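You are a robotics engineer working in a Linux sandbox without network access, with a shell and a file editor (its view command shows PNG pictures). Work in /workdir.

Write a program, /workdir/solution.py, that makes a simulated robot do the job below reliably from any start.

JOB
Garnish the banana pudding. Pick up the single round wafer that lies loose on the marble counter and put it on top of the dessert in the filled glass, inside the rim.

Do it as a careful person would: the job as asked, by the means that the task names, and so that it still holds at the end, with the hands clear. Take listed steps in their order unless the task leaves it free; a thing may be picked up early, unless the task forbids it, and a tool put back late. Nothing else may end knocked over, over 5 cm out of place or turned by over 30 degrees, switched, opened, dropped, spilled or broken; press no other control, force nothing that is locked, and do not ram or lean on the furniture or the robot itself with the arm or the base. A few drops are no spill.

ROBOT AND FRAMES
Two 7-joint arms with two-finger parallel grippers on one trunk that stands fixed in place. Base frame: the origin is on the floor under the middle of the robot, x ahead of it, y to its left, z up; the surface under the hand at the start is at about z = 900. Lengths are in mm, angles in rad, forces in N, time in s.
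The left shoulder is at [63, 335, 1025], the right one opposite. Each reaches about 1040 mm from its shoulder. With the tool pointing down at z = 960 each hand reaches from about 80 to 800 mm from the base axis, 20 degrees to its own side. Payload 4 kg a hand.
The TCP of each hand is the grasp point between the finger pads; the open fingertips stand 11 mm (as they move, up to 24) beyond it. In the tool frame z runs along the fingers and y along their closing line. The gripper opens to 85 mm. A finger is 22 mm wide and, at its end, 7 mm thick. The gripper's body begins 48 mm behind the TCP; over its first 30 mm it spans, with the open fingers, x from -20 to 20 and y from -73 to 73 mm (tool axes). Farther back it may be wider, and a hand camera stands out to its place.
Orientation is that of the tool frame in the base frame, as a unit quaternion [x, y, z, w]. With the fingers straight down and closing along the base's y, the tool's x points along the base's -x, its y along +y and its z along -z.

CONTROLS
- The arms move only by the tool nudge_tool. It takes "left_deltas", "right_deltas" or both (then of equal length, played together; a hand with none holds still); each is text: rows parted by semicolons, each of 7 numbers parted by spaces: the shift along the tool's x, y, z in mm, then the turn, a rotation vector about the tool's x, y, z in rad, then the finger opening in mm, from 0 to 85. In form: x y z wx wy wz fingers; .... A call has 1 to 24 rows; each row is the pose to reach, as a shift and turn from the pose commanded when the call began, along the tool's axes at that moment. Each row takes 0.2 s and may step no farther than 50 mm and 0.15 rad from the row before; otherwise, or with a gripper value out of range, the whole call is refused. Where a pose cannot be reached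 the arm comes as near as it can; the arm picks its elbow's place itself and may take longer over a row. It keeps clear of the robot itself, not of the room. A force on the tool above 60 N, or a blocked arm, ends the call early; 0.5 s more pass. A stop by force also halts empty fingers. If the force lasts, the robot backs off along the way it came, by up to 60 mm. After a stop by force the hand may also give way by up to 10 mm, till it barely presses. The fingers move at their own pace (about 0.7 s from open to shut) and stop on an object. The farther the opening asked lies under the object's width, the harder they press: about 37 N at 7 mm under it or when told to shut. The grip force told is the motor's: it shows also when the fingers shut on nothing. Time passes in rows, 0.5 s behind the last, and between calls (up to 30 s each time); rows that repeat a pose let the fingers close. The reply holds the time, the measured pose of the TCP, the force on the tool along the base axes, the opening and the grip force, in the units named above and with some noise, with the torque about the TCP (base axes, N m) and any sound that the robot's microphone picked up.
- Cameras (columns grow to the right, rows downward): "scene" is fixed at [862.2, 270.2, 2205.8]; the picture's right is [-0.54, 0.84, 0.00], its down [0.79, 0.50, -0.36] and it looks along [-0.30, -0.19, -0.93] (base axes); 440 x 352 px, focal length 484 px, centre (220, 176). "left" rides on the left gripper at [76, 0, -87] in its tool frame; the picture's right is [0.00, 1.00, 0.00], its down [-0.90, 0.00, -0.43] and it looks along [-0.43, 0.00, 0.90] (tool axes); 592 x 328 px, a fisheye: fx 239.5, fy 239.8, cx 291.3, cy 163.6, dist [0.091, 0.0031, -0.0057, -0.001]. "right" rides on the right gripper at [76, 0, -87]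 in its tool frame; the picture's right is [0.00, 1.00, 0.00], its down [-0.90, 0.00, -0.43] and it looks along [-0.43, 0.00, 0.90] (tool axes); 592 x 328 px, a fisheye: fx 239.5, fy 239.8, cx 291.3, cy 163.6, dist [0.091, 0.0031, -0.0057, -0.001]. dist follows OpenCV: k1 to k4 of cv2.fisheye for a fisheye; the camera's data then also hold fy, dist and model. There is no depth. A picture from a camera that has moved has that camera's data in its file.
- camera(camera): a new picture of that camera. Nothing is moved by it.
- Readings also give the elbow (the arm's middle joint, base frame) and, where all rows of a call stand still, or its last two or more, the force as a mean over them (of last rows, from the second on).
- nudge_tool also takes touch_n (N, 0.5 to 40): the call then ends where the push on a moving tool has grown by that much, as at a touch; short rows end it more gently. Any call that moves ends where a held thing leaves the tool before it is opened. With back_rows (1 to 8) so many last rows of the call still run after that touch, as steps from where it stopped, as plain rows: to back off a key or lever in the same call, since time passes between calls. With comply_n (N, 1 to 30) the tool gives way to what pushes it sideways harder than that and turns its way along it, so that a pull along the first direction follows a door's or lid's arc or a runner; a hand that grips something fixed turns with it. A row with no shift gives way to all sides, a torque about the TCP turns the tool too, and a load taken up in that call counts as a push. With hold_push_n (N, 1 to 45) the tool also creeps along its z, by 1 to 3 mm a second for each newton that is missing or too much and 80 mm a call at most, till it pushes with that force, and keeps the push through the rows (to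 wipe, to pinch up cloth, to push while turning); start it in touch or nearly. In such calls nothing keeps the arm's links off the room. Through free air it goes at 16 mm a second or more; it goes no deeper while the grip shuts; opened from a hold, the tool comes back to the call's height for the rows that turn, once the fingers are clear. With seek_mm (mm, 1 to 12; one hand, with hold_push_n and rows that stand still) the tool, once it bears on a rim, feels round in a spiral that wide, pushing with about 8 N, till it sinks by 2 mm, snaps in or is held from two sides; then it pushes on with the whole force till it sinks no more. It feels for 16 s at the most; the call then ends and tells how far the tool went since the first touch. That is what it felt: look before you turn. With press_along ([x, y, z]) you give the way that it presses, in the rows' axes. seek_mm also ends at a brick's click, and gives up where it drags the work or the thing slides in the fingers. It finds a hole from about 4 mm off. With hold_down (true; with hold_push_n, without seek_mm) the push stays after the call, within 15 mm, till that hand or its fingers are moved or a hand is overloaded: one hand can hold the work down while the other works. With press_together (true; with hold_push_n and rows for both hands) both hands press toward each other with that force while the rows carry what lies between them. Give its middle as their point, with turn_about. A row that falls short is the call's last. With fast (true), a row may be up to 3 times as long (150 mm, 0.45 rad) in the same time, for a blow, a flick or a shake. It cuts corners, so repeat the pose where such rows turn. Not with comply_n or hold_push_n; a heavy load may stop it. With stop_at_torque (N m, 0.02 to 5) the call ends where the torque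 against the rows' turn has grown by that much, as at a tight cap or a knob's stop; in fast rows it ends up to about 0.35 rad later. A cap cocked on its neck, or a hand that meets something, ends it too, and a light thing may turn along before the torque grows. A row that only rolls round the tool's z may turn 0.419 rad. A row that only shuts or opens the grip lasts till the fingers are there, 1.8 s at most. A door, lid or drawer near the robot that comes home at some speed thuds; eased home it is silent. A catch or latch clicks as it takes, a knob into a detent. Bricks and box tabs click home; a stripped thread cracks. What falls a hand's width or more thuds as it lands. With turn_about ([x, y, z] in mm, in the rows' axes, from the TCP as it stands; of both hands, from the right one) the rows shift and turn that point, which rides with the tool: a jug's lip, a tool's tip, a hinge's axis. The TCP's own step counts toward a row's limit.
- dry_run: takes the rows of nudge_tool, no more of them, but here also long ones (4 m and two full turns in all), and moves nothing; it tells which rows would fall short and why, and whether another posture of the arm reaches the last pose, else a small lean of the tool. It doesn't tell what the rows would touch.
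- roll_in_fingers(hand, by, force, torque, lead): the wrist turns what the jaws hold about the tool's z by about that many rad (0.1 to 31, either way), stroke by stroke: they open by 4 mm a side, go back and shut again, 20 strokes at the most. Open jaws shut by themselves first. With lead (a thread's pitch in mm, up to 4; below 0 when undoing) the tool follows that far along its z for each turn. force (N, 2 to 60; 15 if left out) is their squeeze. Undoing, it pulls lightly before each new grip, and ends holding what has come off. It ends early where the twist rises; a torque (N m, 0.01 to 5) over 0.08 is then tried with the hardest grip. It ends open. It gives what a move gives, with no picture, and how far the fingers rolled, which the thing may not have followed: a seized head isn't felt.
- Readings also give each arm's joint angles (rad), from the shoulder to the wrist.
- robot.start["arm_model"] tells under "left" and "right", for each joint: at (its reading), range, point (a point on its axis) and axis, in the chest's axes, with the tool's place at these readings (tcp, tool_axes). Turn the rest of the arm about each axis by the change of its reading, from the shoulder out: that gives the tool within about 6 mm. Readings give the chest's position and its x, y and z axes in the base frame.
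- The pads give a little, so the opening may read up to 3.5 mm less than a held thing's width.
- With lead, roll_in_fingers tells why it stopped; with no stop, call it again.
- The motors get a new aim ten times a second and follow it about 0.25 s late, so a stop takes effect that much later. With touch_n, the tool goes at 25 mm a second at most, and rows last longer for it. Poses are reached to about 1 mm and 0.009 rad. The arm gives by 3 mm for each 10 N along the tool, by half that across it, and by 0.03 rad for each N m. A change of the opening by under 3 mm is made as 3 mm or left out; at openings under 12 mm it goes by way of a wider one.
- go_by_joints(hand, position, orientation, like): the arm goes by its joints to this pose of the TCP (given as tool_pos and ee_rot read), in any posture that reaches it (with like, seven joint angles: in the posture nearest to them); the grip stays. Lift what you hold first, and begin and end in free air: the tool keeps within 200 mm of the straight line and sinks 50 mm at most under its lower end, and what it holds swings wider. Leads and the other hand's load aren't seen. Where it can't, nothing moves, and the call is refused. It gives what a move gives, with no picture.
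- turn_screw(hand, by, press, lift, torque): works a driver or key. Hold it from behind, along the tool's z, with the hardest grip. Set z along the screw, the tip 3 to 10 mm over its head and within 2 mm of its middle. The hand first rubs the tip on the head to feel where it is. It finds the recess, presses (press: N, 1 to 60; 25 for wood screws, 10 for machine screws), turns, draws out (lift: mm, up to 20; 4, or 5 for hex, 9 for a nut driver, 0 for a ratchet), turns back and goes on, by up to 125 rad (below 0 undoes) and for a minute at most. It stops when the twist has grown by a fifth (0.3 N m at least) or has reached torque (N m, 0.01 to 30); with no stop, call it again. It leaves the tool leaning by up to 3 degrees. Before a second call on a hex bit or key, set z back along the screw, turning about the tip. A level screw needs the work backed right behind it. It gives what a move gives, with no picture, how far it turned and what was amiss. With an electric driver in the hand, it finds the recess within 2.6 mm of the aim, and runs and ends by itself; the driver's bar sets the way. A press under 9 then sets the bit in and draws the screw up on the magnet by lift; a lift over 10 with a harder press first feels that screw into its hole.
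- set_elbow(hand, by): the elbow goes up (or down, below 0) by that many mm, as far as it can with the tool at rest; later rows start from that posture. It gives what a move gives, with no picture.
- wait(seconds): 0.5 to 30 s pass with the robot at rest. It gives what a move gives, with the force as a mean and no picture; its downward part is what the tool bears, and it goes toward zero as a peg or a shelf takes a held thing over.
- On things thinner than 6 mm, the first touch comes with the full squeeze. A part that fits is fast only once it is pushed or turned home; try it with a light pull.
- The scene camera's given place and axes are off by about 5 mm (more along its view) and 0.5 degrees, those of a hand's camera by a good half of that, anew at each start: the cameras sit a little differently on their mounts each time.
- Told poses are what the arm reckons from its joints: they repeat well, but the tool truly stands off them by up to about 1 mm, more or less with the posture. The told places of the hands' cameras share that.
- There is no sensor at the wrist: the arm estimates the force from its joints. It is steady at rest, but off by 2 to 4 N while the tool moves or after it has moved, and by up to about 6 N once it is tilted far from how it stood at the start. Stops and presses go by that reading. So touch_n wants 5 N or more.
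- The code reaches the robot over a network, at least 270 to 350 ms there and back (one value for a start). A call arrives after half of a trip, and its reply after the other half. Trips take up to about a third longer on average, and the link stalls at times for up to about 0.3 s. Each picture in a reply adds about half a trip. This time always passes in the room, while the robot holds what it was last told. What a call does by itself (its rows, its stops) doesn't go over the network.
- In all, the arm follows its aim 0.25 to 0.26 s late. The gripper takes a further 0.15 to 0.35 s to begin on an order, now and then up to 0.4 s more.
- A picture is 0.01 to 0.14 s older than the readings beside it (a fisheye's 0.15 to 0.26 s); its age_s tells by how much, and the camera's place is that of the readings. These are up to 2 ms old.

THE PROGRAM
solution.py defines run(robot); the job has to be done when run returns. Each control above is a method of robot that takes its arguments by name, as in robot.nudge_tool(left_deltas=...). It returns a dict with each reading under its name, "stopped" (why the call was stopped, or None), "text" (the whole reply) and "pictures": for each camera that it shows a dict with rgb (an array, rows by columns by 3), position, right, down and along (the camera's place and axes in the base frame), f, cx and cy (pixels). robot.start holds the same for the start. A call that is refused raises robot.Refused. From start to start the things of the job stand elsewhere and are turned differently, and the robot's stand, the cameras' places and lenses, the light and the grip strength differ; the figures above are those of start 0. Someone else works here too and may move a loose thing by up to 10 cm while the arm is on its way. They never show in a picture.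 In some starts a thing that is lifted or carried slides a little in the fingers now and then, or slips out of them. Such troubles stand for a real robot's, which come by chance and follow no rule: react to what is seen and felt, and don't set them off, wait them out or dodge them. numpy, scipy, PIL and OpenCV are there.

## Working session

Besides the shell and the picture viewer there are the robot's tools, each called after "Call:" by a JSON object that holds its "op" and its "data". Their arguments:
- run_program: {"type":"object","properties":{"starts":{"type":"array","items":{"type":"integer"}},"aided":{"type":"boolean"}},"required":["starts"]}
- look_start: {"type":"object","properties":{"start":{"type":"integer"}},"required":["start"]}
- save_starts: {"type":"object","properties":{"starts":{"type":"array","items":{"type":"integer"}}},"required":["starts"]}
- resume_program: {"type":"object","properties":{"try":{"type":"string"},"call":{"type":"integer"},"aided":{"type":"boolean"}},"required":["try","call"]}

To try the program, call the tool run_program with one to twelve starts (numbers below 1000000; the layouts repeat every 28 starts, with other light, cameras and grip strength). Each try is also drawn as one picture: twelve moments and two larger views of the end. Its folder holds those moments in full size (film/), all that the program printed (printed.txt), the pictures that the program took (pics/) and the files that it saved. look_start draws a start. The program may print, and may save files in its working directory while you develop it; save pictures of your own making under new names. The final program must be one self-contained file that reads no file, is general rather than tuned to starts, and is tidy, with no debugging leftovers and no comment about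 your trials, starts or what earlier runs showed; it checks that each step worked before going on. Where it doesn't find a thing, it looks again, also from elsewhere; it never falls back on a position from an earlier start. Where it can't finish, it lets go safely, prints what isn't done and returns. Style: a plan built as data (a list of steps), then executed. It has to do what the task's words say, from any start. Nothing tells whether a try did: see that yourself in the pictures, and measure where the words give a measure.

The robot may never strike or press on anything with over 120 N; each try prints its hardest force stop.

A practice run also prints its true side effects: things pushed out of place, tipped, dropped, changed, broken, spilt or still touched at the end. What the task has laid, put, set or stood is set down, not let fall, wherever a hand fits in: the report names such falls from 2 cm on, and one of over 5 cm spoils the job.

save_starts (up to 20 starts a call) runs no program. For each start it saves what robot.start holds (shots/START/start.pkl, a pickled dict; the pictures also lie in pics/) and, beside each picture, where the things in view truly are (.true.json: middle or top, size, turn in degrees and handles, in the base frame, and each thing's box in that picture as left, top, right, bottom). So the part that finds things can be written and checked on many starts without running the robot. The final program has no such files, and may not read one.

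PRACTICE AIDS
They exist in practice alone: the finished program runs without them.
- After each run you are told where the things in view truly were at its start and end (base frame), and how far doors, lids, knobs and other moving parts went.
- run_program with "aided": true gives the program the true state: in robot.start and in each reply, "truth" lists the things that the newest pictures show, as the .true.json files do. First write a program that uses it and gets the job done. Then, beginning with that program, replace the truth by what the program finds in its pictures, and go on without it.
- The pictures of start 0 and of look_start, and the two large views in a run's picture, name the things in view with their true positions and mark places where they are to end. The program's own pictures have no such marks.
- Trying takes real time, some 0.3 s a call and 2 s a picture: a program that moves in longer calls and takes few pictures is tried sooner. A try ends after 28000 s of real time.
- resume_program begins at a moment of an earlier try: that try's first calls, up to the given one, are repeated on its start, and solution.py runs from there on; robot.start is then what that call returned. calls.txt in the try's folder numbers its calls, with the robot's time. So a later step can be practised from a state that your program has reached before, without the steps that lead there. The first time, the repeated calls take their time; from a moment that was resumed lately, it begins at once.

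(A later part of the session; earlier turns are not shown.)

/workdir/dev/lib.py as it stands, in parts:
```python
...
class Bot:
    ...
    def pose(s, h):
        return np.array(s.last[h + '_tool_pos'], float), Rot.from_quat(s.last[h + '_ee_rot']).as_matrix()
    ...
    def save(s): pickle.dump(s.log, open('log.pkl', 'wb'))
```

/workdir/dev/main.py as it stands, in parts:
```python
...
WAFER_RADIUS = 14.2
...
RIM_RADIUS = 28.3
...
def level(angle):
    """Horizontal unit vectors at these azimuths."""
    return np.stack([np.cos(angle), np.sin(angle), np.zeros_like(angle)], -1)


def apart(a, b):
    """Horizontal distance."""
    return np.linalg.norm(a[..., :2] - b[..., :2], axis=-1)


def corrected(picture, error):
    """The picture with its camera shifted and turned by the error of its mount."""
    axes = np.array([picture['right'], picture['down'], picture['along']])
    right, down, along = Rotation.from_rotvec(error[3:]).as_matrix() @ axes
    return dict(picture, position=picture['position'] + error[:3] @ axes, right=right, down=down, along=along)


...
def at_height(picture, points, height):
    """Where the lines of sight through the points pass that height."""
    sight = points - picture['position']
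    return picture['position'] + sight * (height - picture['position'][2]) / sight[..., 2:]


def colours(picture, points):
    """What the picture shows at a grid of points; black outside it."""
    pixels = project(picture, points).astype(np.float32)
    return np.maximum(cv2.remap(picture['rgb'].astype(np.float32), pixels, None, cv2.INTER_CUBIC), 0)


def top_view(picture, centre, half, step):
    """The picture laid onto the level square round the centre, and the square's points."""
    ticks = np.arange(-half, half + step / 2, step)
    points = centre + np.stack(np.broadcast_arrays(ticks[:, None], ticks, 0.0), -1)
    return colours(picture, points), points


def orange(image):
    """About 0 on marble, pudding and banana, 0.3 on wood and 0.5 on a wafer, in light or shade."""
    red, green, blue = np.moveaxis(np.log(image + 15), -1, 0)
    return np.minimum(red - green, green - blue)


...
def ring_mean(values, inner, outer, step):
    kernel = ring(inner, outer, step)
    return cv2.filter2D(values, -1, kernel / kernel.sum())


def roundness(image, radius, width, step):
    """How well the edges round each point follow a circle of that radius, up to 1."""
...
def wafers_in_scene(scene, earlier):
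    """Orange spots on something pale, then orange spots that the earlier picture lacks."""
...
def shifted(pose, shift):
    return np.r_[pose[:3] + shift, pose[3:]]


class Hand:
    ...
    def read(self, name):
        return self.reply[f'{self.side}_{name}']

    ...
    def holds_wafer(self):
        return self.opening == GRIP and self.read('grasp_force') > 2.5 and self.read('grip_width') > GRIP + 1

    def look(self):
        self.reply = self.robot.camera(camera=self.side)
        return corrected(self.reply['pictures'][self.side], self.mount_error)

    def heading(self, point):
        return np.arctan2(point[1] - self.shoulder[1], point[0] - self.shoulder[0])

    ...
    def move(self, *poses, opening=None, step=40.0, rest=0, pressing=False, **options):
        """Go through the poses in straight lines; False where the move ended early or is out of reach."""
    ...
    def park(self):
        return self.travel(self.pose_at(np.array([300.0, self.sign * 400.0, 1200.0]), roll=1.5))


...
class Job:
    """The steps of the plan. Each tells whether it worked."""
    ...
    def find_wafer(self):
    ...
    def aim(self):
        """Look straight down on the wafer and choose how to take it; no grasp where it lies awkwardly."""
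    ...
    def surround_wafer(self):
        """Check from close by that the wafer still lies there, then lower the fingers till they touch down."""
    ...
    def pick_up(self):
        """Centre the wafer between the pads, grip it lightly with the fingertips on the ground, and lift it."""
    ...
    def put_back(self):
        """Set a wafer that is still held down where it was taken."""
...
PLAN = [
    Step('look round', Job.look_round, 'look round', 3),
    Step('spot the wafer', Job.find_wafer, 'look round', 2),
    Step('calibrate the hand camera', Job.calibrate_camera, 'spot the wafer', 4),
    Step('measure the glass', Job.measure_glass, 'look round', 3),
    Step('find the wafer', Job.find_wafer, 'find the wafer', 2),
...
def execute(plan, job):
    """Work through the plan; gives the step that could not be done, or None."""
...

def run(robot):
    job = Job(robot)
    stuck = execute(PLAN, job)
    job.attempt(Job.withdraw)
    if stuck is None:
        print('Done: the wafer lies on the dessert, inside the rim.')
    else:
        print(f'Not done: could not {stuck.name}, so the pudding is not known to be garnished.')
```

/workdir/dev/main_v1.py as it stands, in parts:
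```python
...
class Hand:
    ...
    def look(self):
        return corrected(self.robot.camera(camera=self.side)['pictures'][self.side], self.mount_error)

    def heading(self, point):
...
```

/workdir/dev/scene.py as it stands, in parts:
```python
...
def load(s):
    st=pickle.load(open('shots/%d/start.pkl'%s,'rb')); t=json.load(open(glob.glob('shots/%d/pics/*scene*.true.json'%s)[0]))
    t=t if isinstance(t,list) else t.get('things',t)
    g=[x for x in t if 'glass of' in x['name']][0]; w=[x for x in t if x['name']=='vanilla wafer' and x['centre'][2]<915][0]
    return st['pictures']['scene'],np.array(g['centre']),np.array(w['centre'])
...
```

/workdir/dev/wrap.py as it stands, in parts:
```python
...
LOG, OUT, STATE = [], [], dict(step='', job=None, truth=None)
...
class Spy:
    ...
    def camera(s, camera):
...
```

Call:
{"op": "run_program", "data": {"starts": [11,19,20,21], "aided": true}}

```text
start 11: the program ran to its end; ended at 295 s after 142 calls; force stops 0; side effects: none; picture: runs/020_start11/film.png
truly, at the start (base frame, mm): vanilla wafer middle [397.0, 223.0, 904.0], turned -6.0 degrees; glass of banana pudding middle [865.0, 23.0, 980.0], turned -92.0 degrees
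truly, at the end (base frame, mm): vanilla wafer middle [695.0, 119.0, 914.0], turned -153.0 degrees; glass of banana pudding middle [865.0, 23.0, 980.0], turned -92.0 degrees; measuring jug middle [475.0, 690.0, 972.0], turned -80.0 degrees
truly, parts that move: kitchen scale tare button slides from 0 (shut) to 2 (open) mm: -0 at the start, -0 to -0 on the way, -0 at the end; top utensil unit drawer slides from 0 (shut) to 475 (open) mm: 0 at the start, 0 to 0 on the way, 0 at the end; left dish cupboard door turns from 0 (shut) to 108 (open) degrees: 0 at the start, 0 to 0 on the way, 0 at the end
Could not carry it to the glass; going back to: find the wafer.
Could not get room for the fingers; going back to: find the wafer.
Could not find the wafer; going back to: find the wafer.
Not done: could not find the wafer, so the pudding is not known to be garnished.

start 19: the program ran to its end; ended at 156 s after 79 calls; force stops 0; side effects: none; picture: runs/020_start19/film.png
truly, at the start (base frame, mm): vanilla wafer middle [402.0, -78.0, 904.0], turned -125.0 degrees; glass of banana pudding middle [765.0, 23.0, 980.0], turned -92.0 degrees; banana slice middle [685.0, -148.0, 937.0], turned 74.0 degrees
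truly, at the end (base frame, mm): vanilla wafer middle [708.0, 91.0, 924.0], turned -140.0 degrees; glass of banana pudding middle [765.0, 23.0, 980.0], turned -92.0 degrees; measuring jug middle [375.0, 690.0, 972.0], turned -80.0 degrees; stand mixer beater middle [670.0, -560.0, 1031.0], turned to 0.0 degrees (shut 0.0, open 180.0)
truly, parts that move: kitchen scale tare button slides from 0 (shut) to 2 (open) mm: -0 at the start, -0 to -0 on the way, -0 at the end; stand mixer beater turns from 0 (shut) to 180 (open) degrees: 0 at the start, 0 to 0 on the way, 0 at the end
Could not carry it to the glass; going back to: find the wafer.
Could not carry it to the glass; going back to: find the wafer.
Could not get room for the fingers; going back to: find the wafer.
Could not get room for the fingers; going back to: find the wafer.
Could not get room for the fingers; going back to: find the wafer.
Not done: could not get room for the fingers, so the pudding is not known to be garnished.

start 20: the program crashed; ended at 308 s after 129 calls; force stops 0; side effects: box wafer is still touched; picture: runs/020_start20/film.png
truly, at the start (base frame, mm): vanilla wafer middle [439.0, 204.0, 904.0], turned 168.0 degrees; glass of banana pudding middle [815.0, -27.0, 980.0], turned -92.0 degrees
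truly, at the end (base frame, mm): vanilla wafer middle [813.0, -28.0, 1049.0], turned -68.0 degrees; glass of banana pudding middle [815.0, -27.0, 980.0], turned -92.0 degrees; vanilla wafer middle [813.0, -11.0, 1009.0], turned -114.0 degrees; vanilla wafer middle [793.0, -41.0, 1007.0], turned -62.0 degrees; vanilla wafer middle [817.0, -40.0, 1005.0], turned -92.0 degrees; vanilla wafer middle [788.0, -15.0, 1003.0], turned -102.0 degrees; vanilla wafer middle [826.0, -9.0, 999.0], turned 62.0 degrees; banana slice middle [830.0, -104.0, 940.0], turned -10.0 degrees; banana slice middle [801.0, -109.0, 936.0], turned 159.0 degrees; can cap middle [941.0, 26.0, 1108.0], turned -58.0 degrees; whipped cream can middle [941.0, 26.0, 1004.0], turned -58.0 degrees; banana slice middle [826.0, -134.0, 932.0], turned 74.0 degrees; banana slice middle [767.0, -148.0, 931.0], turned -120.0 degrees; banana slice middle [828.0, -166.0, 940.0], turned -81.0 degrees; banana slice middle [818.0, -168.0, 939.0], turned 99.0 degrees; banana slice middle [838.0, -166.0, 940.0], turned -81.0 degrees
truly, parts that move: kitchen scale tare button slides from 0 (shut) to 2 (open) mm: -0 at the start, -0 to -0 on the way, -0 at the end; top utensil unit drawer slides from 0 (shut) to 475 (open) mm: 0 at the start, 0 to 0 on the way, 0 at the end; second utensil unit drawer slides from 0 (shut) to 475 (open) mm: 0 at the start, 0 to 0 on the way, 0 at the end; left dish cupboard door turns from 0 (shut) to 108 (open) degrees: 0 at the start, 0 to 0 on the way, 0 at the end
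Could not carry it to the glass; going back to: find the wafer.
Could not carry it to the glass; going back to: find the wafer.
Could not carry it to the glass; going back to: find the wafer.
Traceback (most recent call last):
  File "solution.py", line 718, in run
    try: _run(Spy(robot))
         ~~~~^^^^^^^^^^^^
  File "solution.py", line 654, in run
    stuck = execute(PLAN, job)
  File "solution.py", line 641, in execute
    if job.attempt(step.action):
       ~~~~~~~~~~~^^^^^^^^^^^^^
  File "solution.py", line 356, in attempt
    return action(self)
  File "solution.py", line 694, in action
    else: ok = step.action(job)
               ~~~~~~~~~~~^^^^^
  File "solution.py", line 589, in put_on_dessert
    if self.still_holding() and not (over_glass and np.linalg.norm(hand.pose[:3] - mouth[:3]) < 8):
       ~~~~~~~~~~~~~~~~~~^^
  File "solution.py", line 554, in still_holding
    if not self.hand.holds_wafer():
           ~~~~~~~~~~~~~~~~~~~~~^^
  File "solution.py", line 252, in holds_wafer
    return self.opening == GRIP and self.read('grasp_force') > 2.5 and self.read('grip_width') > GRIP + 1
                                    ~~~~~~~~~^^^^^^^^^^^^^^^
  File "solution.py", line 246, in read
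    return self.reply[f'{self.side}_{name}']
           ~~~~~~~~~~^^^^^^^^^^^^^^^^^^^^^^^
KeyError: 'right_grasp_force'

start 21: the program ran to its end; ended at 642 s after 259 calls; force stops 0; side effects: none; picture: runs/020_start21/film.png
truly, at the start (base frame, mm): vanilla wafer middle [381.0, 84.0, 904.0], turned 88.0 degrees; glass of banana pudding middle [815.0, 23.0, 980.0], turned -92.0 degrees
truly, at the end (base frame, mm): vanilla wafer middle [672.0, 106.0, 923.0], turned 106.0 degrees; glass of banana pudding middle [815.0, 23.0, 980.0], turned -92.0 degrees; measuring jug middle [425.0, 690.0, 972.0], turned -80.0 degrees; kitchen scale tare button middle [548.0, 599.0, 919.0], slid to -0.0 (shut 0.0, open 2.0)
truly, parts that move: kitchen scale tare button slides from 0 (shut) to 2 (open) mm: -0 at the start, -0 to -0 on the way, -0 at the end; left dish cupboard door turns from 0 (shut) to 108 (open) degrees: 0 at the start, 0 to 0 on the way, 0 at the end
Could not carry it to the glass; going back to: find the wafer.
Could not get room for the fingers; going back to: find the wafer.
Could not get room for the fingers; going back to: find the wafer.
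Could not get room for the fingers; going back to: find the wafer.
Not done: could not get room for the fingers, so the pudding is not known to be garnished.
```

```bash
cd /workdir && for s in 11 19 20 21; do echo "== $s"; grep -E "^(AIM|DROP|DRAW|pick|find.*False|aim.*False)" runs/020_start$s/out.txt | cut -c1-130 | sed 's/ cpu.*//' | head -24; done; grep -B4 -A3 "^DRAW" runs/020_start21/out.txt | cut -c1-120 | head -36
```

```text
== 11
AIM err [1.4, -0.7, -2.7] rel 35 tilt 0 at [-468.0, 200.0, 904.0]
pick the wafer up True
DROP at [-46, 9, 1065]
DRAW True from [-136.0, 98.0, 924.0] tilt 16 err [2.0, -1.0, -5.0] stroke [-90.0, -0.0, -2.0] z 931.9
DRAW True from [-136.0, 98.0, 924.0] tilt 16 err [2.0, -1.0, -5.0] stroke [-90.0, -0.0, -2.0] z 931.9
DRAW True from [-136.0, 97.0, 924.0] tilt 16 err [2.0, -1.0, -5.0] stroke [-90.0, 0.0, -2.0] z 930.8
find the wafer False
find the wafer False
== 19
AIM err [-1.1, -0.5, -1.6] rel 39 tilt 0 at [-363.0, -101.0, 904.0]
pick the wafer up True
DROP at [-182, -2, 959]
AIM err [-0.9, 0.0, 3.1] rel 79 tilt 180 at [-225.0, -18.0, 904.0]
pick the wafer up True
DROP at [-81, -3, 1038]
DRAW False from [-57.0, 68.0, 924.0] tilt 180 err [-1.0, -0.0, 1.0] stroke [0.0, 0.0, 0.0] z 930.0
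DRAW False from [-57.0, 68.0, 924.0] tilt 180 err [-1.0, -0.0, 1.0] stroke [0.0, 0.0, 0.0] z 930.0
DRAW False from [-57.0, 68.0, 924.0] tilt 180 err [-2.0, -0.0, 1.0] stroke [0.0, 0.0, 0.0] z 930.0
DRAW False from [-57.0, 68.0, 924.0] tilt 180 err [-1.0, -0.0, 2.0] stroke [0.0, 0.0, 0.0] z 930.0
== 20
AIM err [0.1, 0.2, -2.1] rel 38 tilt 0 at [-376.0, 231.0, 904.0]
pick the wafer up True
DROP at [-73, 0, 1044]
DRAW True from [-86.0, 245.0, 904.0] tilt 180 err [0.0, -0.0, 2.0] stroke [-90.0, 0.0, -2.0] z 913.2
DRAW True from [-184.0, 245.0, 904.0] tilt 180 err [-0.0, 1.0, 3.0] stroke [-90.0, 0.0, -2.0] z 913.2
DRAW True from [-281.0, 241.0, 904.0] tilt 180 err [-0.0, 1.0, 2.0] stroke [-90.0, 0.0, -2.0] z 913.6
DRAW True from [-339.0, 242.0, 904.0] tilt 180 err [-0.0, -0.0, 2.0] stroke [-90.0, 0.0, -2.0] z 913.2
AIM err [-0.2, 0.2, 1.7] rel 80 tilt 180 at [-435.0, 234.0, 904.0]
pick the wafer up True
DROP at [-187, -8, 955]
AIM err [-0.4, 0.4, 3.6] rel 80 tilt 180 at [-262.0, 99.0, 904.0]
pick the wafer up True
DROP at [-188, 9, 954]
DRAW True from [-196.0, 68.0, 904.0] tilt 180 err [-0.0, -0.0, 5.0] stroke [-90.0, 0.0, -2.0] z 913.1
AIM err [-0.2, -0.3, 2.8] rel 99 tilt 180 at [-280.0, 68.0, 904.0]
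pick the wafer up True
== 21
AIM err [-0.9, 0.4, -0.1] rel 39 tilt 0 at [-434.0, 61.0, 904.0]
pick the wafer up True
DROP at [-95, -6, 1027]
DRAW True from [-103.0, 80.0, 924.0] tilt 180 err [0.0, -0.0, 2.0] stroke [-90.0, 0.0, -2.0] z 935.0
DRAW True from [-138.0, 80.0, 923.0] tilt 161 err [-1.0, 1.0, 4.0] stroke [-90.0, 0.0, -2.0] z 935.2
DRAW True from [-139.0, 81.0, 923.0] tilt 167 err [-1.0, 1.0, 4.0] stroke [-90.0, 0.0, -2.0] z 935.0
DRAW True from [-139.0, 81.0, 923.0] tilt 167 err [-1.0, 1.0, 4.0] stroke [-90.0, 0.0, -2.0] z 935.2
DRAW True from [-139.0, 81.0, 923.0] tilt 167 err [-1.0, 1.0, 4.0] stroke [-90.0, 0.0, -2.0] z 935.2
DRAW True from [-138.0, 79.0, 923.0] tilt 161 err [-1.0, 1.0, 4.0] stroke [-90.0, 0.0, -2.0] z 935.4
DRAW True from [-138.0, 79.0, 923.0] tilt 162 err [-1.0, 1.0, 4.0] stroke [-90.0, 0.0, -2.0] z 935.3
DRAW True from [-138.0, 79.0, 923.0] tilt 162 err [-1.0, 1.0, 4.0] stroke [-90.0, -0.0, -2.0] z 935.6
DRAW True from [-138.0, 80.0, 923.0] tilt 163 err [-1.0, 0.0, 4.0] stroke [-90.0, 0.0, -2.0] z 935.1
DRAW True from [-139.0, 80.0, 923.0] tilt 165 err [-1.0, 1.0, 4.0] stroke [-90.0, 0.0, -2.0] z 935.3
DRAW True from [-139.0, 80.0, 923.0] tilt 166 err [-1.0, 1.0, 4.0] stroke [-90.0, 0.0, -2.0] z 935.1
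DRAW True from [-139.0, 80.0, 923.0] tilt 166 err [-1.0, 1.0, 4.0] stroke [-90.0, 0.0, -2.0] z 935.3
DRAW True from [-139.0, 80.0, 923.0] tilt 167 err [-1.0, 1.0, 4.0] stroke [-90.0, 0.0, -2.0] z 935.1
DRAW True from [-139.0, 80.0, 923.0] tilt 167 err [-1.0, 1.0, 4.0] stroke [-90.0, 0.0, -2.0] z 935.1
DRAW True from [-141.0, 83.0, 923.0] tilt 171 err [-0.0, 1.0, 3.0] stroke [-90.0, 0.0, -2.0] z 934.3
DRAW True from [-144.0, 83.0, 923.0] tilt 173 err [-1.0, 0.0, 4.0] stroke [-90.0, 0.0, -2.0] z 933.5
  go t90.1 [707.9, 102.6, 982.8] w12.5 g0.0 Fz0 q4 1.59 q7 0.51  
  go t94.5 [708.9, 102.6, 953.7] w12.5 g0.0 Fz3 q4 1.63 q7 0.59 stopped in row 18 (left hand): the force on the tool cha
  go t98.7 [618.3, 102.5, 951.6] w12.5 g0.1 Fz2 q4 1.89 q7 0.71  
  go t100.0 [618.4, 102.1, 981.7] w12.5 g0.0 Fz0 q4 1.85 q7 0.59  
DRAW True from [-103.0, 80.0, 924.0] tilt 180 err [0.0, -0.0, 2.0] stroke [-90.0, 0.0, -2.0] z 935.0
  go t104.2 [622.0, 102.7, 1099.1] w85.2 g0.0 Fz0 q4 0.43 q7 0.27  
  pic 16 left g [815.  23. 980.] w ([677.0, 103.0, 923.0], 99.0, 161)
  go t108.4 [300.4, 400.9, 1223.2] w85.2 g0.0 Fz-1 q4 1.38 q7 1.33  
--
  go t121.8 [671.7, 103.9, 983.2] w12.5 g0.0 Fz2 q4 1.71 q7 0.53  
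  go t126.4 [673.1, 103.9, 953.8] w12.5 g0.1 Fz1 q4 1.75 q7 0.64 stopped in row 19 (left hand): the force on the tool ch
  go t130.7 [582.3, 102.8, 952.9] w12.5 g0.0 Fz1 q4 1.98 q7 0.68  
  go t131.8 [581.9, 103.2, 982.5] w12.5 g0.0 Fz0 q4 1.94 q7 0.52  
DRAW True from [-138.0, 80.0, 923.0] tilt 161 err [-1.0, 1.0, 4.0] stroke [-90.0, 0.0, -2.0] z 935.2
  go t136.1 [586.2, 104.0, 1099.0] w85.2 g0.1 Fz2 q4 0.68 q7 0.38  
  pic 20 left g [815.  23. 980.] w ([676.0, 104.0, 923.0], 101.0, 167)
  go t140.2 [299.6, 398.7, 1224.0] w85.2 g0.1 Fz1 q4 1.38 q7 1.27  
--
  go t152.8 [670.6, 105.2, 984.2] w12.8 g0.1 Fz2 q4 1.71 q7 0.54  
  go t157.4 [671.3, 104.6, 953.7] w12.8 g0.1 Fz4 q4 1.75 q7 0.64 stopped in row 19 (left hand): the force on the tool ch
  go t161.6 [580.9, 103.5, 952.0] w12.8 g0.1 Fz2 q4 1.99 q7 0.70  
  go t162.8 [580.3, 104.0, 981.3] w12.8 g0.1 Fz0 q4 1.95 q7 0.55  
DRAW True from [-139.0, 81.0, 923.0] tilt 167 err [-1.0, 1.0, 4.0] stroke [-90.0, 0.0, -2.0] z 935.0
  go t167.1 [585.0, 104.2, 1099.0] w84.8 g0.1 Fz-1 q4 0.70 q7 0.39  
  pic 24 left g [815.  23. 980.] w ([676.0, 104.0, 923.0], 101.0, 167)
  go t171.0 [299.0, 399.6, 1222.6] w84.8 g0.0 Fz1 q4 1.38 q7 1.24  
--
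  go t184.3 [670.5, 105.3, 983.3] w12.0 g0.0 Fz3 q4 1.71 q7 0.55  
  go t189.1 [671.5, 104.5, 953.8] w12.0 g0.4 Fz2 q4 1.75 q7 0.65 stopped in row 20 (left hand): the force on the tool ch
  go t193.3 [580.1, 105.2, 952.4] w12.0 g0.1 Fz2 q4 2.00 q7 0.76  
  go t194.6 [580.4, 105.8, 982.2] w12.0 g0.1 Fz1 q4 1.96 q7 0.60  
DRAW True from [-139.0, 81.0, 923.0] tilt 167 err [-1.0, 1.0, 4.0] stroke [-90.0, 0.0, -2.0] z 935.2
  go t198.8 [585.4, 104.2, 1098.9] w85.2 g0.1 Fz1 q4 0.68 q7 0.40  
  pic 28 left g [815.  23. 980.] w ([676.0, 104.0, 923.0], 102.0, 167)
  go t202.8 [300.5, 399.7, 1225.3] w85.2 g0.1 Fz-0 q4 1.37 q7 1.29  
--
```

```bash
cd /workdir && python - <<'EOF'
s = open('dev/main.py').read()
def rep(a, b, n=1):
    global s
    assert s.count(a) == n, (a, s.count(a))
    s = s.replace(a, b)
rep('''        self.reply = self.robot.camera(camera=self.side)
        return corrected(self.reply['pictures'][self.side], self.mount_error)
''', '''        return corrected(self.robot.camera(camera=self.side)['pictures'][self.side], self.mount_error)
''')
open('dev/main.py', 'w').write(s)
open('dev/x1.py', 'w').write('''
def run(robot):
    spy = Spy(robot); job = Job(spy); STATE['job'] = job
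    execute(PLAN[:3], job)
    h = job.hand; keep = {}
    g0 = Job.grasps
    def grasps(self, picture, wafer):
        keep['w'] = wafer
        return g0(self, picture, wafer)
    Job.grasps = grasps
    res = []
    for lean, off, side in product((0.25, 0.45), (-3, -1, 1), (30, 160)):
        if not job.aim() and not (job.find_wafer() and job.aim()): break
        hd = h.heading(job.wafer); closing = keep['w'].long_axis + np.radians(side)
        turn = (closing - hd) % np.pi - np.pi / 2
        job.grasp = np.r_[job.wafer + (11 * np.cos(lean) + off) * level(hd + turn), hd + turn, lean, h.sign * np.pi]
        w = STATE['w']; err = (job.wafer - w['centre']) @ level(hd + turn)
        if not job.surround_wafer(): res.append('no touch'); continue
        z = h.pose[2]; ok = job.pick_up(); wd = h.read('grip_width'); held = False
        if ok:
            h.move(shifted(h.pose, [0, 40, 10]), shifted(h.pose, [0, -40, 10]), h.pose); held = h.holds_wafer(); job.put_back()
        job.failed_turns = []
        res.append('lean %.2f off %d side %d tilt %d err %.1f z %.1f -> %s %s w%.1f' % (lean, off, side, w['tilt'], err, z, ok, held, wd))
    open('res.txt', 'w').write('\\n'.join(res) + '\\n'); open('out.txt', 'w').write('\\n'.join(OUT))
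    h.park()
''')
EOF
cat dev/main.py dev/wrap.py dev/x1.py > solution.py; python - <<'EOF'
import pickle, sys
sys.path.insert(0, '/workdir/dev')
from main import *
L = pickle.load(open('/workdir/runs/020_start20/log.pkl', 'rb'))
e = L[-1]; pic = corrected(e['pic'], e['err'])
image, pts = top_view(pic, e['rim'], 45, 0.5)
sc = roundness(image, RIM_RADIUS, 1.0, 0.5)
i = np.unravel_index(sc.argmax(), sc.shape); print(e['step'], sc.max(), pts[i] - e['rim'])
from PIL import Image
Image.fromarray(np.hstack([pic['rgb'], cv2.resize(np.clip(image,0,255).astype(np.uint8), (328, 328))])).save('/workdir/v/m.png')
EOF
```

```text
put it on the dessert 0.5003224032406682 [ 2.  -2.5  0. ]
```

Call:
{"op": "run_program", "data": {"starts": [3,22,25], "aided": true}}

```text
start 3: the program ran to its end; ended at 367 s after 157 calls; force stops 0; side effects: none; picture: runs/021_start3/film.png
truly, at the start (base frame, mm): vanilla wafer middle [486.0, -97.0, 904.0], turned 4.0 degrees; glass of banana pudding middle [865.0, -77.0, 980.0], turned -92.0 degrees
truly, at the end (base frame, mm): vanilla wafer middle [458.0, -104.0, 904.0], turned -163.0 degrees; glass of banana pudding middle [865.0, -77.0, 980.0], turned -92.0 degrees; measuring jug middle [475.0, 590.0, 972.0], turned -80.0 degrees; kitchen scale tare button middle [598.0, 499.0, 919.0], slid to -0.0 (shut 0.0, open 2.0)
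truly, parts that move: kitchen scale tare button slides from 0 (shut) to 2 (open) mm: -0 at the start, -0 to -0 on the way, -0 at the end; left dish cupboard door turns from 0 (shut) to 108 (open) degrees: 0 at the start, 0 to 0 on the way, 0 at the end

start 22: the program ran to its end; ended at 346 s after 157 calls; force stops 0; side effects: box wafer broken; picture: runs/021_start22/film.png
truly, at the start (base frame, mm): vanilla wafer middle [483.0, -18.0, 904.0], turned 170.0 degrees; glass of banana pudding middle [865.0, 23.0, 980.0], turned -92.0 degrees
truly, at the end (base frame, mm): vanilla wafer middle [473.0, -23.0, 904.0], turned 172.0 degrees; glass of banana pudding middle [865.0, 23.0, 980.0], turned -92.0 degrees; measuring jug middle [475.0, 690.0, 972.0], turned -80.0 degrees
truly, parts that move: left dish cupboard door turns from 0 (shut) to 108 (open) degrees: 0 at the start, 0 to 0 on the way, 0 at the end

start 25: the program ran to its end; ended at 381 s after 170 calls; force stops 0; side effects: none; picture: runs/021_start25/film.png
truly, at the start (base frame, mm): vanilla wafer middle [498.0, -99.0, 904.0], turned 7.0 degrees; glass of banana pudding middle [815.0, -77.0, 980.0], turned -92.0 degrees
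truly, at the end (base frame, mm): vanilla wafer middle [507.0, -107.0, 904.0], turned 171.0 degrees; glass of banana pudding middle [815.0, -77.0, 980.0], turned -92.0 degrees; measuring jug middle [425.0, 590.0, 972.0], turned -80.0 degrees; kitchen scale tare button middle [548.0, 499.0, 919.0], slid to -0.0 (shut 0.0, open 2.0)
truly, parts that move: kitchen scale tare button slides from 0 (shut) to 2 (open) mm: -0 at the start, -0 to -0 on the way, -0 at the end
```

View /workdir/v/m.png

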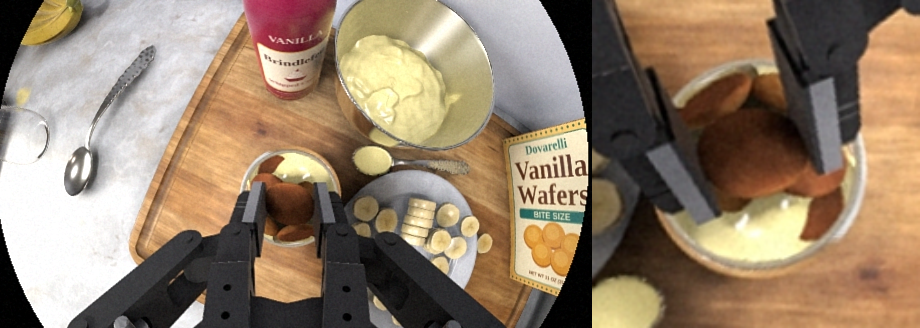

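```bash
cd /workdir && for s in 3 22 25; do echo "== $s"; cat runs/021_start$s/res.txt; done
```

```text
== 3
lean 0.25 off -3 side 30 tilt 0 err -1.1 z 900.7 -> False False w40.7
lean 0.25 off -3 side 160 tilt 0 err 0.1 z 900.7 -> False False w40.0
lean 0.25 off -1 side 30 tilt 0 err -0.7 z 900.6 -> False False w40.0
lean 0.25 off -1 side 160 tilt 0 err -0.2 z 900.8 -> False False w40.3
lean 0.25 off 1 side 30 tilt 1 err -1.5 z 900.8 -> False False w40.0
lean 0.25 off 1 side 160 tilt 1 err -0.3 z 900.6 -> True True w27.4
lean 0.45 off -3 side 30 tilt 1 err -0.8 z 903.1 -> False False w40.0
lean 0.45 off -3 side 160 tilt 1 err -0.2 z 903.2 -> False False w40.0
lean 0.45 off -1 side 30 tilt 1 err -1.1 z 902.8 -> False False w40.0
lean 0.45 off -1 side 160 tilt 0 err 0.5 z 903.3 -> True True w26.6
lean 0.45 off 1 side 30 tilt 0 err 1.3 z 903.1 -> False False w40.0
lean 0.45 off 1 side 160 tilt 1 err -0.7 z 902.9 -> False False w39.6
== 22
lean 0.25 off -3 side 30 tilt 0 err 1.8 z 901.9 -> True True w27.7
lean 0.25 off -3 side 160 tilt 0 err 2.4 z 901.8 -> False False w40.0
lean 0.25 off -1 side 30 tilt 1 err 0.3 z 902.1 -> True True w27.4
lean 0.25 off -1 side 160 tilt 1 err 1.7 z 901.9 -> True True w27.4
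lean 0.25 off 1 side 30 tilt 1 err -0.2 z 901.7 -> True True w26.6
lean 0.25 off 1 side 160 tilt 1 err 2.1 z 901.7 -> False False w40.0
lean 0.45 off -3 side 30 tilt 1 err 0.1 z 904.3 -> False False w39.6
lean 0.45 off -3 side 160 tilt 1 err 2.0 z 904.2 -> False False w40.7
lean 0.45 off -1 side 30 tilt 1 err 0.8 z 904.1 -> True True w27.4
lean 0.45 off -1 side 160 tilt 1 err 2.8 z 904.0 -> True True w26.6
lean 0.45 off 1 side 30 tilt 1 err 0.8 z 904.0 -> True True w26.3
lean 0.45 off 1 side 160 tilt 1 err 2.7 z 904.3 -> False False w40.3
== 25
lean 0.25 off -3 side 30 tilt 0 err -0.3 z 901.1 -> False False w40.3
lean 0.25 off -3 side 160 tilt 0 err 0.9 z 901.2 -> False False w40.0
lean 0.25 off -1 side 30 tilt 180 err 0.3 z 901.4 -> True True w28.1
lean 0.25 off -1 side 160 tilt 180 err -0.0 z 901.2 -> True True w27.8
lean 0.25 off 1 side 30 tilt 180 err 0.4 z 901.2 -> True True w28.5
lean 0.25 off 1 side 160 tilt 180 err -0.2 z 901.6 -> True True w27.4
lean 0.45 off -3 side 30 tilt 180 err 0.0 z 903.6 -> True True w28.5
lean 0.45 off -3 side 160 tilt 180 err -0.0 z 903.6 -> True True w27.8
lean 0.45 off -1 side 30 tilt 180 err 0.5 z 903.6 -> True True w28.1
lean 0.45 off -1 side 160 tilt 180 err 0.2 z 903.5 -> True True w27.8
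lean 0.45 off 1 side 30 tilt 180 err -0.4 z 903.4 -> True True w28.1
lean 0.45 off 1 side 160 tilt 180 err -0.0 z 903.4 -> True True w27.8
```

```bash
cd /workdir && for s in 22 3 25; do echo "== $s"; awk '/^  go/ {g=$7; sub("g","",g); fz=$8; sub("Fz","",fz); w=$6; sub("w","",w); if (g+0>13.5 || fz+0>9 || (w+0>25.5 && w+0<29.5 && fz+0>2)) print $2,$5,$6,$7,$8}' runs/021_start$s/out.txt | paste - - - ; done
```

```text
== 22
t47.9 926.5] w27.7 g7.9 Fz7	t77.3 928.4] w23.8 g3.8 Fz11	t98.8 926.4] w27.4 g6.5 Fz5
t127.3 926.4] w27.4 g8.5 Fz6	t155.9 926.6] w26.6 g7.1 Fz6	t184.5 928.8] w24.1 g1.4 Fz10
t227.7 928.4] w23.0 g2.1 Fz10	t249.0 926.9] w27.4 g5.5 Fz7	t278.7 926.9] w26.6 g5.4 Fz7
t287.5 928.4] w26.3 g4.1 Fz3	t307.9 927.0] w26.3 g4.8 Fz6	t338.3 926.9] w25.6 g1.6 Fz7
== 3
t50.5 927.1] w24.4 g7.3 Fz11	t73.7 928.2] w22.9 g2.8 Fz10	t121.0 925.4] w25.9 g2.3 Fz7
t167.8 925.4] w27.4 g4.9 Fz5	t245.4 926.1] w25.9 g1.6 Fz6	t271.8 925.6] w28.1 g5.1 Fz14
t298.7 925.9] w26.6 g4.9 Fz6		
== 25
t50.3 925.7] w27.4 g7.6 Fz6	t98.8 925.6] w28.5 g9.5 Fz7	t105.5 940.0] w28.1 g9.6 Fz3
t127.5 925.7] w27.8 g8.7 Fz6	t156.2 925.7] w28.5 g7.7 Fz8	t160.1 936.1] w28.1 g7.8 Fz3
t162.9 939.2] w27.8 g5.8 Fz3	t165.2 927.0] w27.8 g5.5 Fz3	t185.4 925.9] w27.4 g5.3 Fz7
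t214.5 926.3] w28.5 g8.5 Fz8	t218.4 937.0] w28.5 g8.8 Fz3	t244.8 926.2] w27.8 g9.4 Fz7
t272.3 925.7] w31.1 g0.1 Fz10	t274.2 926.3] w28.1 g9.8 Fz10	t276.0 937.3] w28.1 g9.4 Fz3
t278.1 936.9] w28.1 g9.7 Fz3	t283.0 928.0] w28.1 g8.9 Fz4	t304.5 926.2] w27.8 g7.9 Fz8
t306.3 937.0] w27.8 g7.8 Fz3	t332.2 925.8] w31.8 g0.1 Fz10	t334.2 926.2] w28.1 g10.2 Fz10
t336.1 937.6] w28.1 g10.2 Fz3	t338.1 936.6] w28.1 g10.2 Fz4	t340.8 940.8] w27.8 g8.7 Fz4
t343.0 927.6] w27.8 g8.4 Fz4	t365.0 926.1] w27.8 g9.3 Fz8	t373.9 927.4] w27.4 g7.2 Fz4
```

```bash
cd /workdir && cat > dev/e12.py <<'EOF'
import pickle, sys
sys.path.insert(0, 'dev')
from main import *
from PIL import Image
rows = []
for run, first in (('019_start15', 17), ('020_start11', None), ('020_start21', 16)):
    L = pickle.load(open('runs/%s/log.pkl' % run, 'rb'))
    if first is None: first = next(i for i, e in enumerate(L) if e['w'] and e['w']['centre'][2] == 914)
    w = np.array(L[first]['w']['centre']); print(run, L[first]['w'])
    sc = next(e for e in L[first:] if e['cam'] == 'scene')
    print(' scene', [np.round(p - w).tolist() for p in wafers_in_scene(sc['pic'], L[0]['pic'])])
    row = [top_view(sc['pic'], w, 50, 0.5)[0]]
    for e in L[first:first + 9]:
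        if e['cam'] == 'scene' or len(row) > 4: continue
        pic = corrected(e['pic'], e['err'])
        im, pts = top_view(pic, w, 50, 0.7)
        s = roundness(im, WAFER_RADIUS, 1.0, 0.7) * (apart(pts, w) < 10)
        print('  ', np.round(pic['position'] - w), round(s.max(), 2), ring_mean(orange(im), 0, 7, 0.7)[71, 71].round(2))
        row.append(top_view(pic, w, 50, 0.5)[0])
    rows.append(np.hstack(row))
Image.fromarray(np.clip(np.vstack(rows), 0, 255).astype(np.uint8)).save('v/m.png')
EOF
python dev/e12.py
```

```text
019_start15 {'name': 'vanilla wafer', 'centre': [700.0, -209.0, 933.0], 'size': [29.0, 28.0, 8.0], 'yaw': -18.0, 'tilt': 46, 'foot_top_z': [918.0, 947.0]}
 scene [[-6.0, -3.0, -18.0]]
   [ 37.  59. 256.] 0.39 0.32
   [ 60.  13. 260.] 0.32 0.32
   [ 61. 153. 270.] 0.28 -0.08
   [ 33. 316. 277.] 0.46 -0.08
020_start11 {'name': 'vanilla wafer', 'centre': [695.0, 119.0, 914.0], 'size': [29.0, 28.0, 8.0], 'yaw': -153.0, 'tilt': 66, 'foot_top_z': [897.0, 931.0]}
 scene [[7.0, -3.0, 2.0]]
   [ 17. -27. 273.] 0.4 0.28
   [ 60. -22. 285.] 0.38 0.27
   [  93. -108.  295.] 0.35 0.27
   [112.  63. 290.] 0.35 0.27
020_start21 {'name': 'vanilla wafer', 'centre': [677.0, 103.0, 923.0], 'size': [29.0, 28.0, 8.0], 'yaw': 99.0, 'tilt': 161, 'foot_top_z': [914.0, 933.0]}
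 scene [[1.0, -9.0, -8.0]]
   [ 14. -26. 259.] 0.53 0.4
   [ 55. -27. 269.] 0.49 0.41
   [ -6.   7. 136.] 0.69 0.42
   [-22. -26. 258.] 0.65 0.41
```

View /workdir/v/m.png

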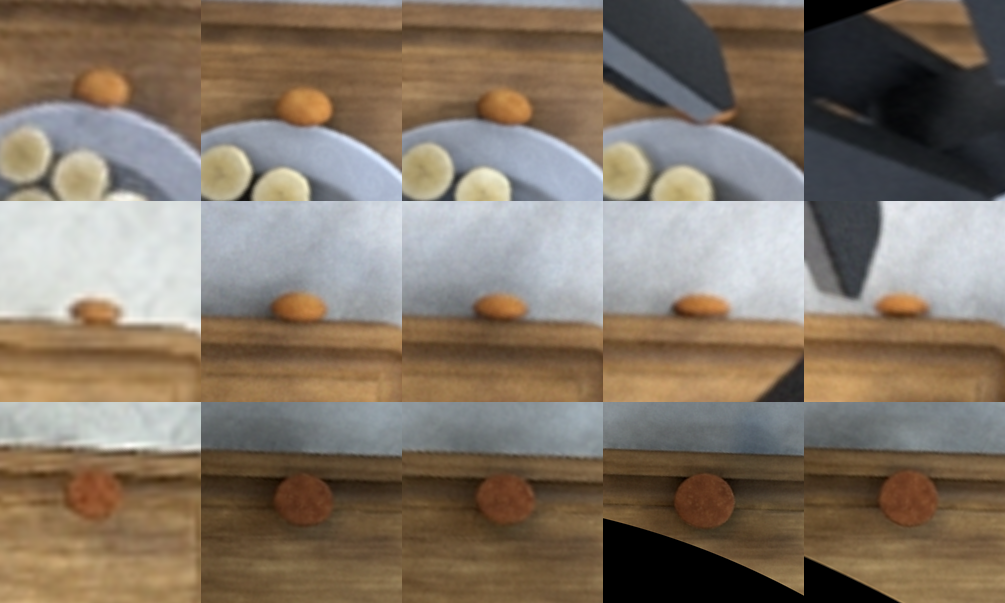

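```bash
cd /workdir && cat > dev/e13.py <<'EOF'
import pickle, sys, time
sys.path.insert(0, 'dev')
from main import *
def ovals(picture, near, within):
    scores, grids = [], []
    square = top_view(picture, near, (within + 20) / 0.55, 0.8)[1]
    for squash, across in product((0.75, 0.55), level(np.arange(8) * np.pi / 8)):
        points = square - (1 - squash) * ((square - near) @ across)[..., None] * across
        image = colours(picture, points)
        s = roundness(image, WAFER_RADIUS, 1.0, 0.8) * (ring_mean(orange(image), 0, 10, 0.8) > 0.2) * (apart(points, near) < within)
        scores.append(s); grids.append(points)
    return np.array(scores), np.array(grids)
rng = np.random.default_rng(0)
for run, first in (('019_start15', 17), ('020_start11', None), ('020_start21', 16)):
    L = pickle.load(open('runs/%s/log.pkl' % run, 'rb'))
    if first is None: first = next(i for i, e in enumerate(L) if e['w'] and e['w']['centre'][2] == 914)
    w = np.array(L[first]['w']['centre'])
    for e in L[first:first + 4]:
        if e['cam'] == 'scene': continue
        pic = corrected(e['pic'], e['err']); t = time.time()
        s, g = ovals(pic, np.r_[w[:2], 915.5], 40)
        i = np.unravel_index(s.argmax(), s.shape)
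        other = (s * (apart(g, w) > 20)).max()
        print(run, round(s.max(), 2), i[0], np.round(g[i] - w), 'other', round(other, 2), round(time.time() - t, 2))
    pic = corrected(L[first]['pic'], L[first]['err']); rim = L[first]['rim']; o = []
    for k in range(25):
        p = np.r_[rim[:2] + [rng.uniform(-200, 0), rng.uniform(-200, 150)], 915.5]
        s, g = ovals(pic, p, 40)
        s = s * (apart(g, w) > 25) * (apart(at_height(pic, g, rim[2] - 35), rim) > 40)
        i = np.unravel_index(s.argmax(), s.shape); o.append((round(float(s.max()), 2), np.round(g[i] - rim)[:2].tolist()))
    print('  false', sorted(o)[-5:])
EOF
python dev/e13.py
```

```text
019_start15 0.78 0 [  1.  -2. -18.] other 0.36 0.41
019_start15 0.72 15 [ -1.   2. -18.] other 0.39 0.31
019_start15 0.36 14 [-22.  11. -18.] other 0.36 0.31
  false [(0.39, [-33.0, -41.0]), (0.39, [-33.0, -41.0]), (0.39, [-33.0, -41.0]), (0.42, [-60.0, 149.0]), (0.43, [-60.0, 144.0])]
020_start11 0.68 8 [ 4. -2.  2.] other 0.28 0.31
020_start11 0.66 8 [ 4. -1.  2.] other 0.28 0.31
020_start11 0.73 8 [ 5. -3.  2.] other 0.25 0.3
  false [(0.37, [-134.0, 143.0]), (0.37, [-129.0, 158.0]), (0.43, [-63.0, 150.0]), (0.43, [-63.0, 150.0]), (0.43, [-63.0, 151.0])]
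020_start21 0.47 15 [ 2.  0. -8.] other 0.29 0.29
020_start21 0.53 7 [-3.  2. -8.] other 0.3 0.3
020_start21 0.49 6 [ 2. -2. -8.] other 0.28 0.28
  false [(0.32, [-126.0, -134.0]), (0.33, [-126.0, -134.0]), (0.37, [-127.0, 144.0]), (0.38, [-127.0, 144.0]), (0.41, [-45.0, 154.0])]
```

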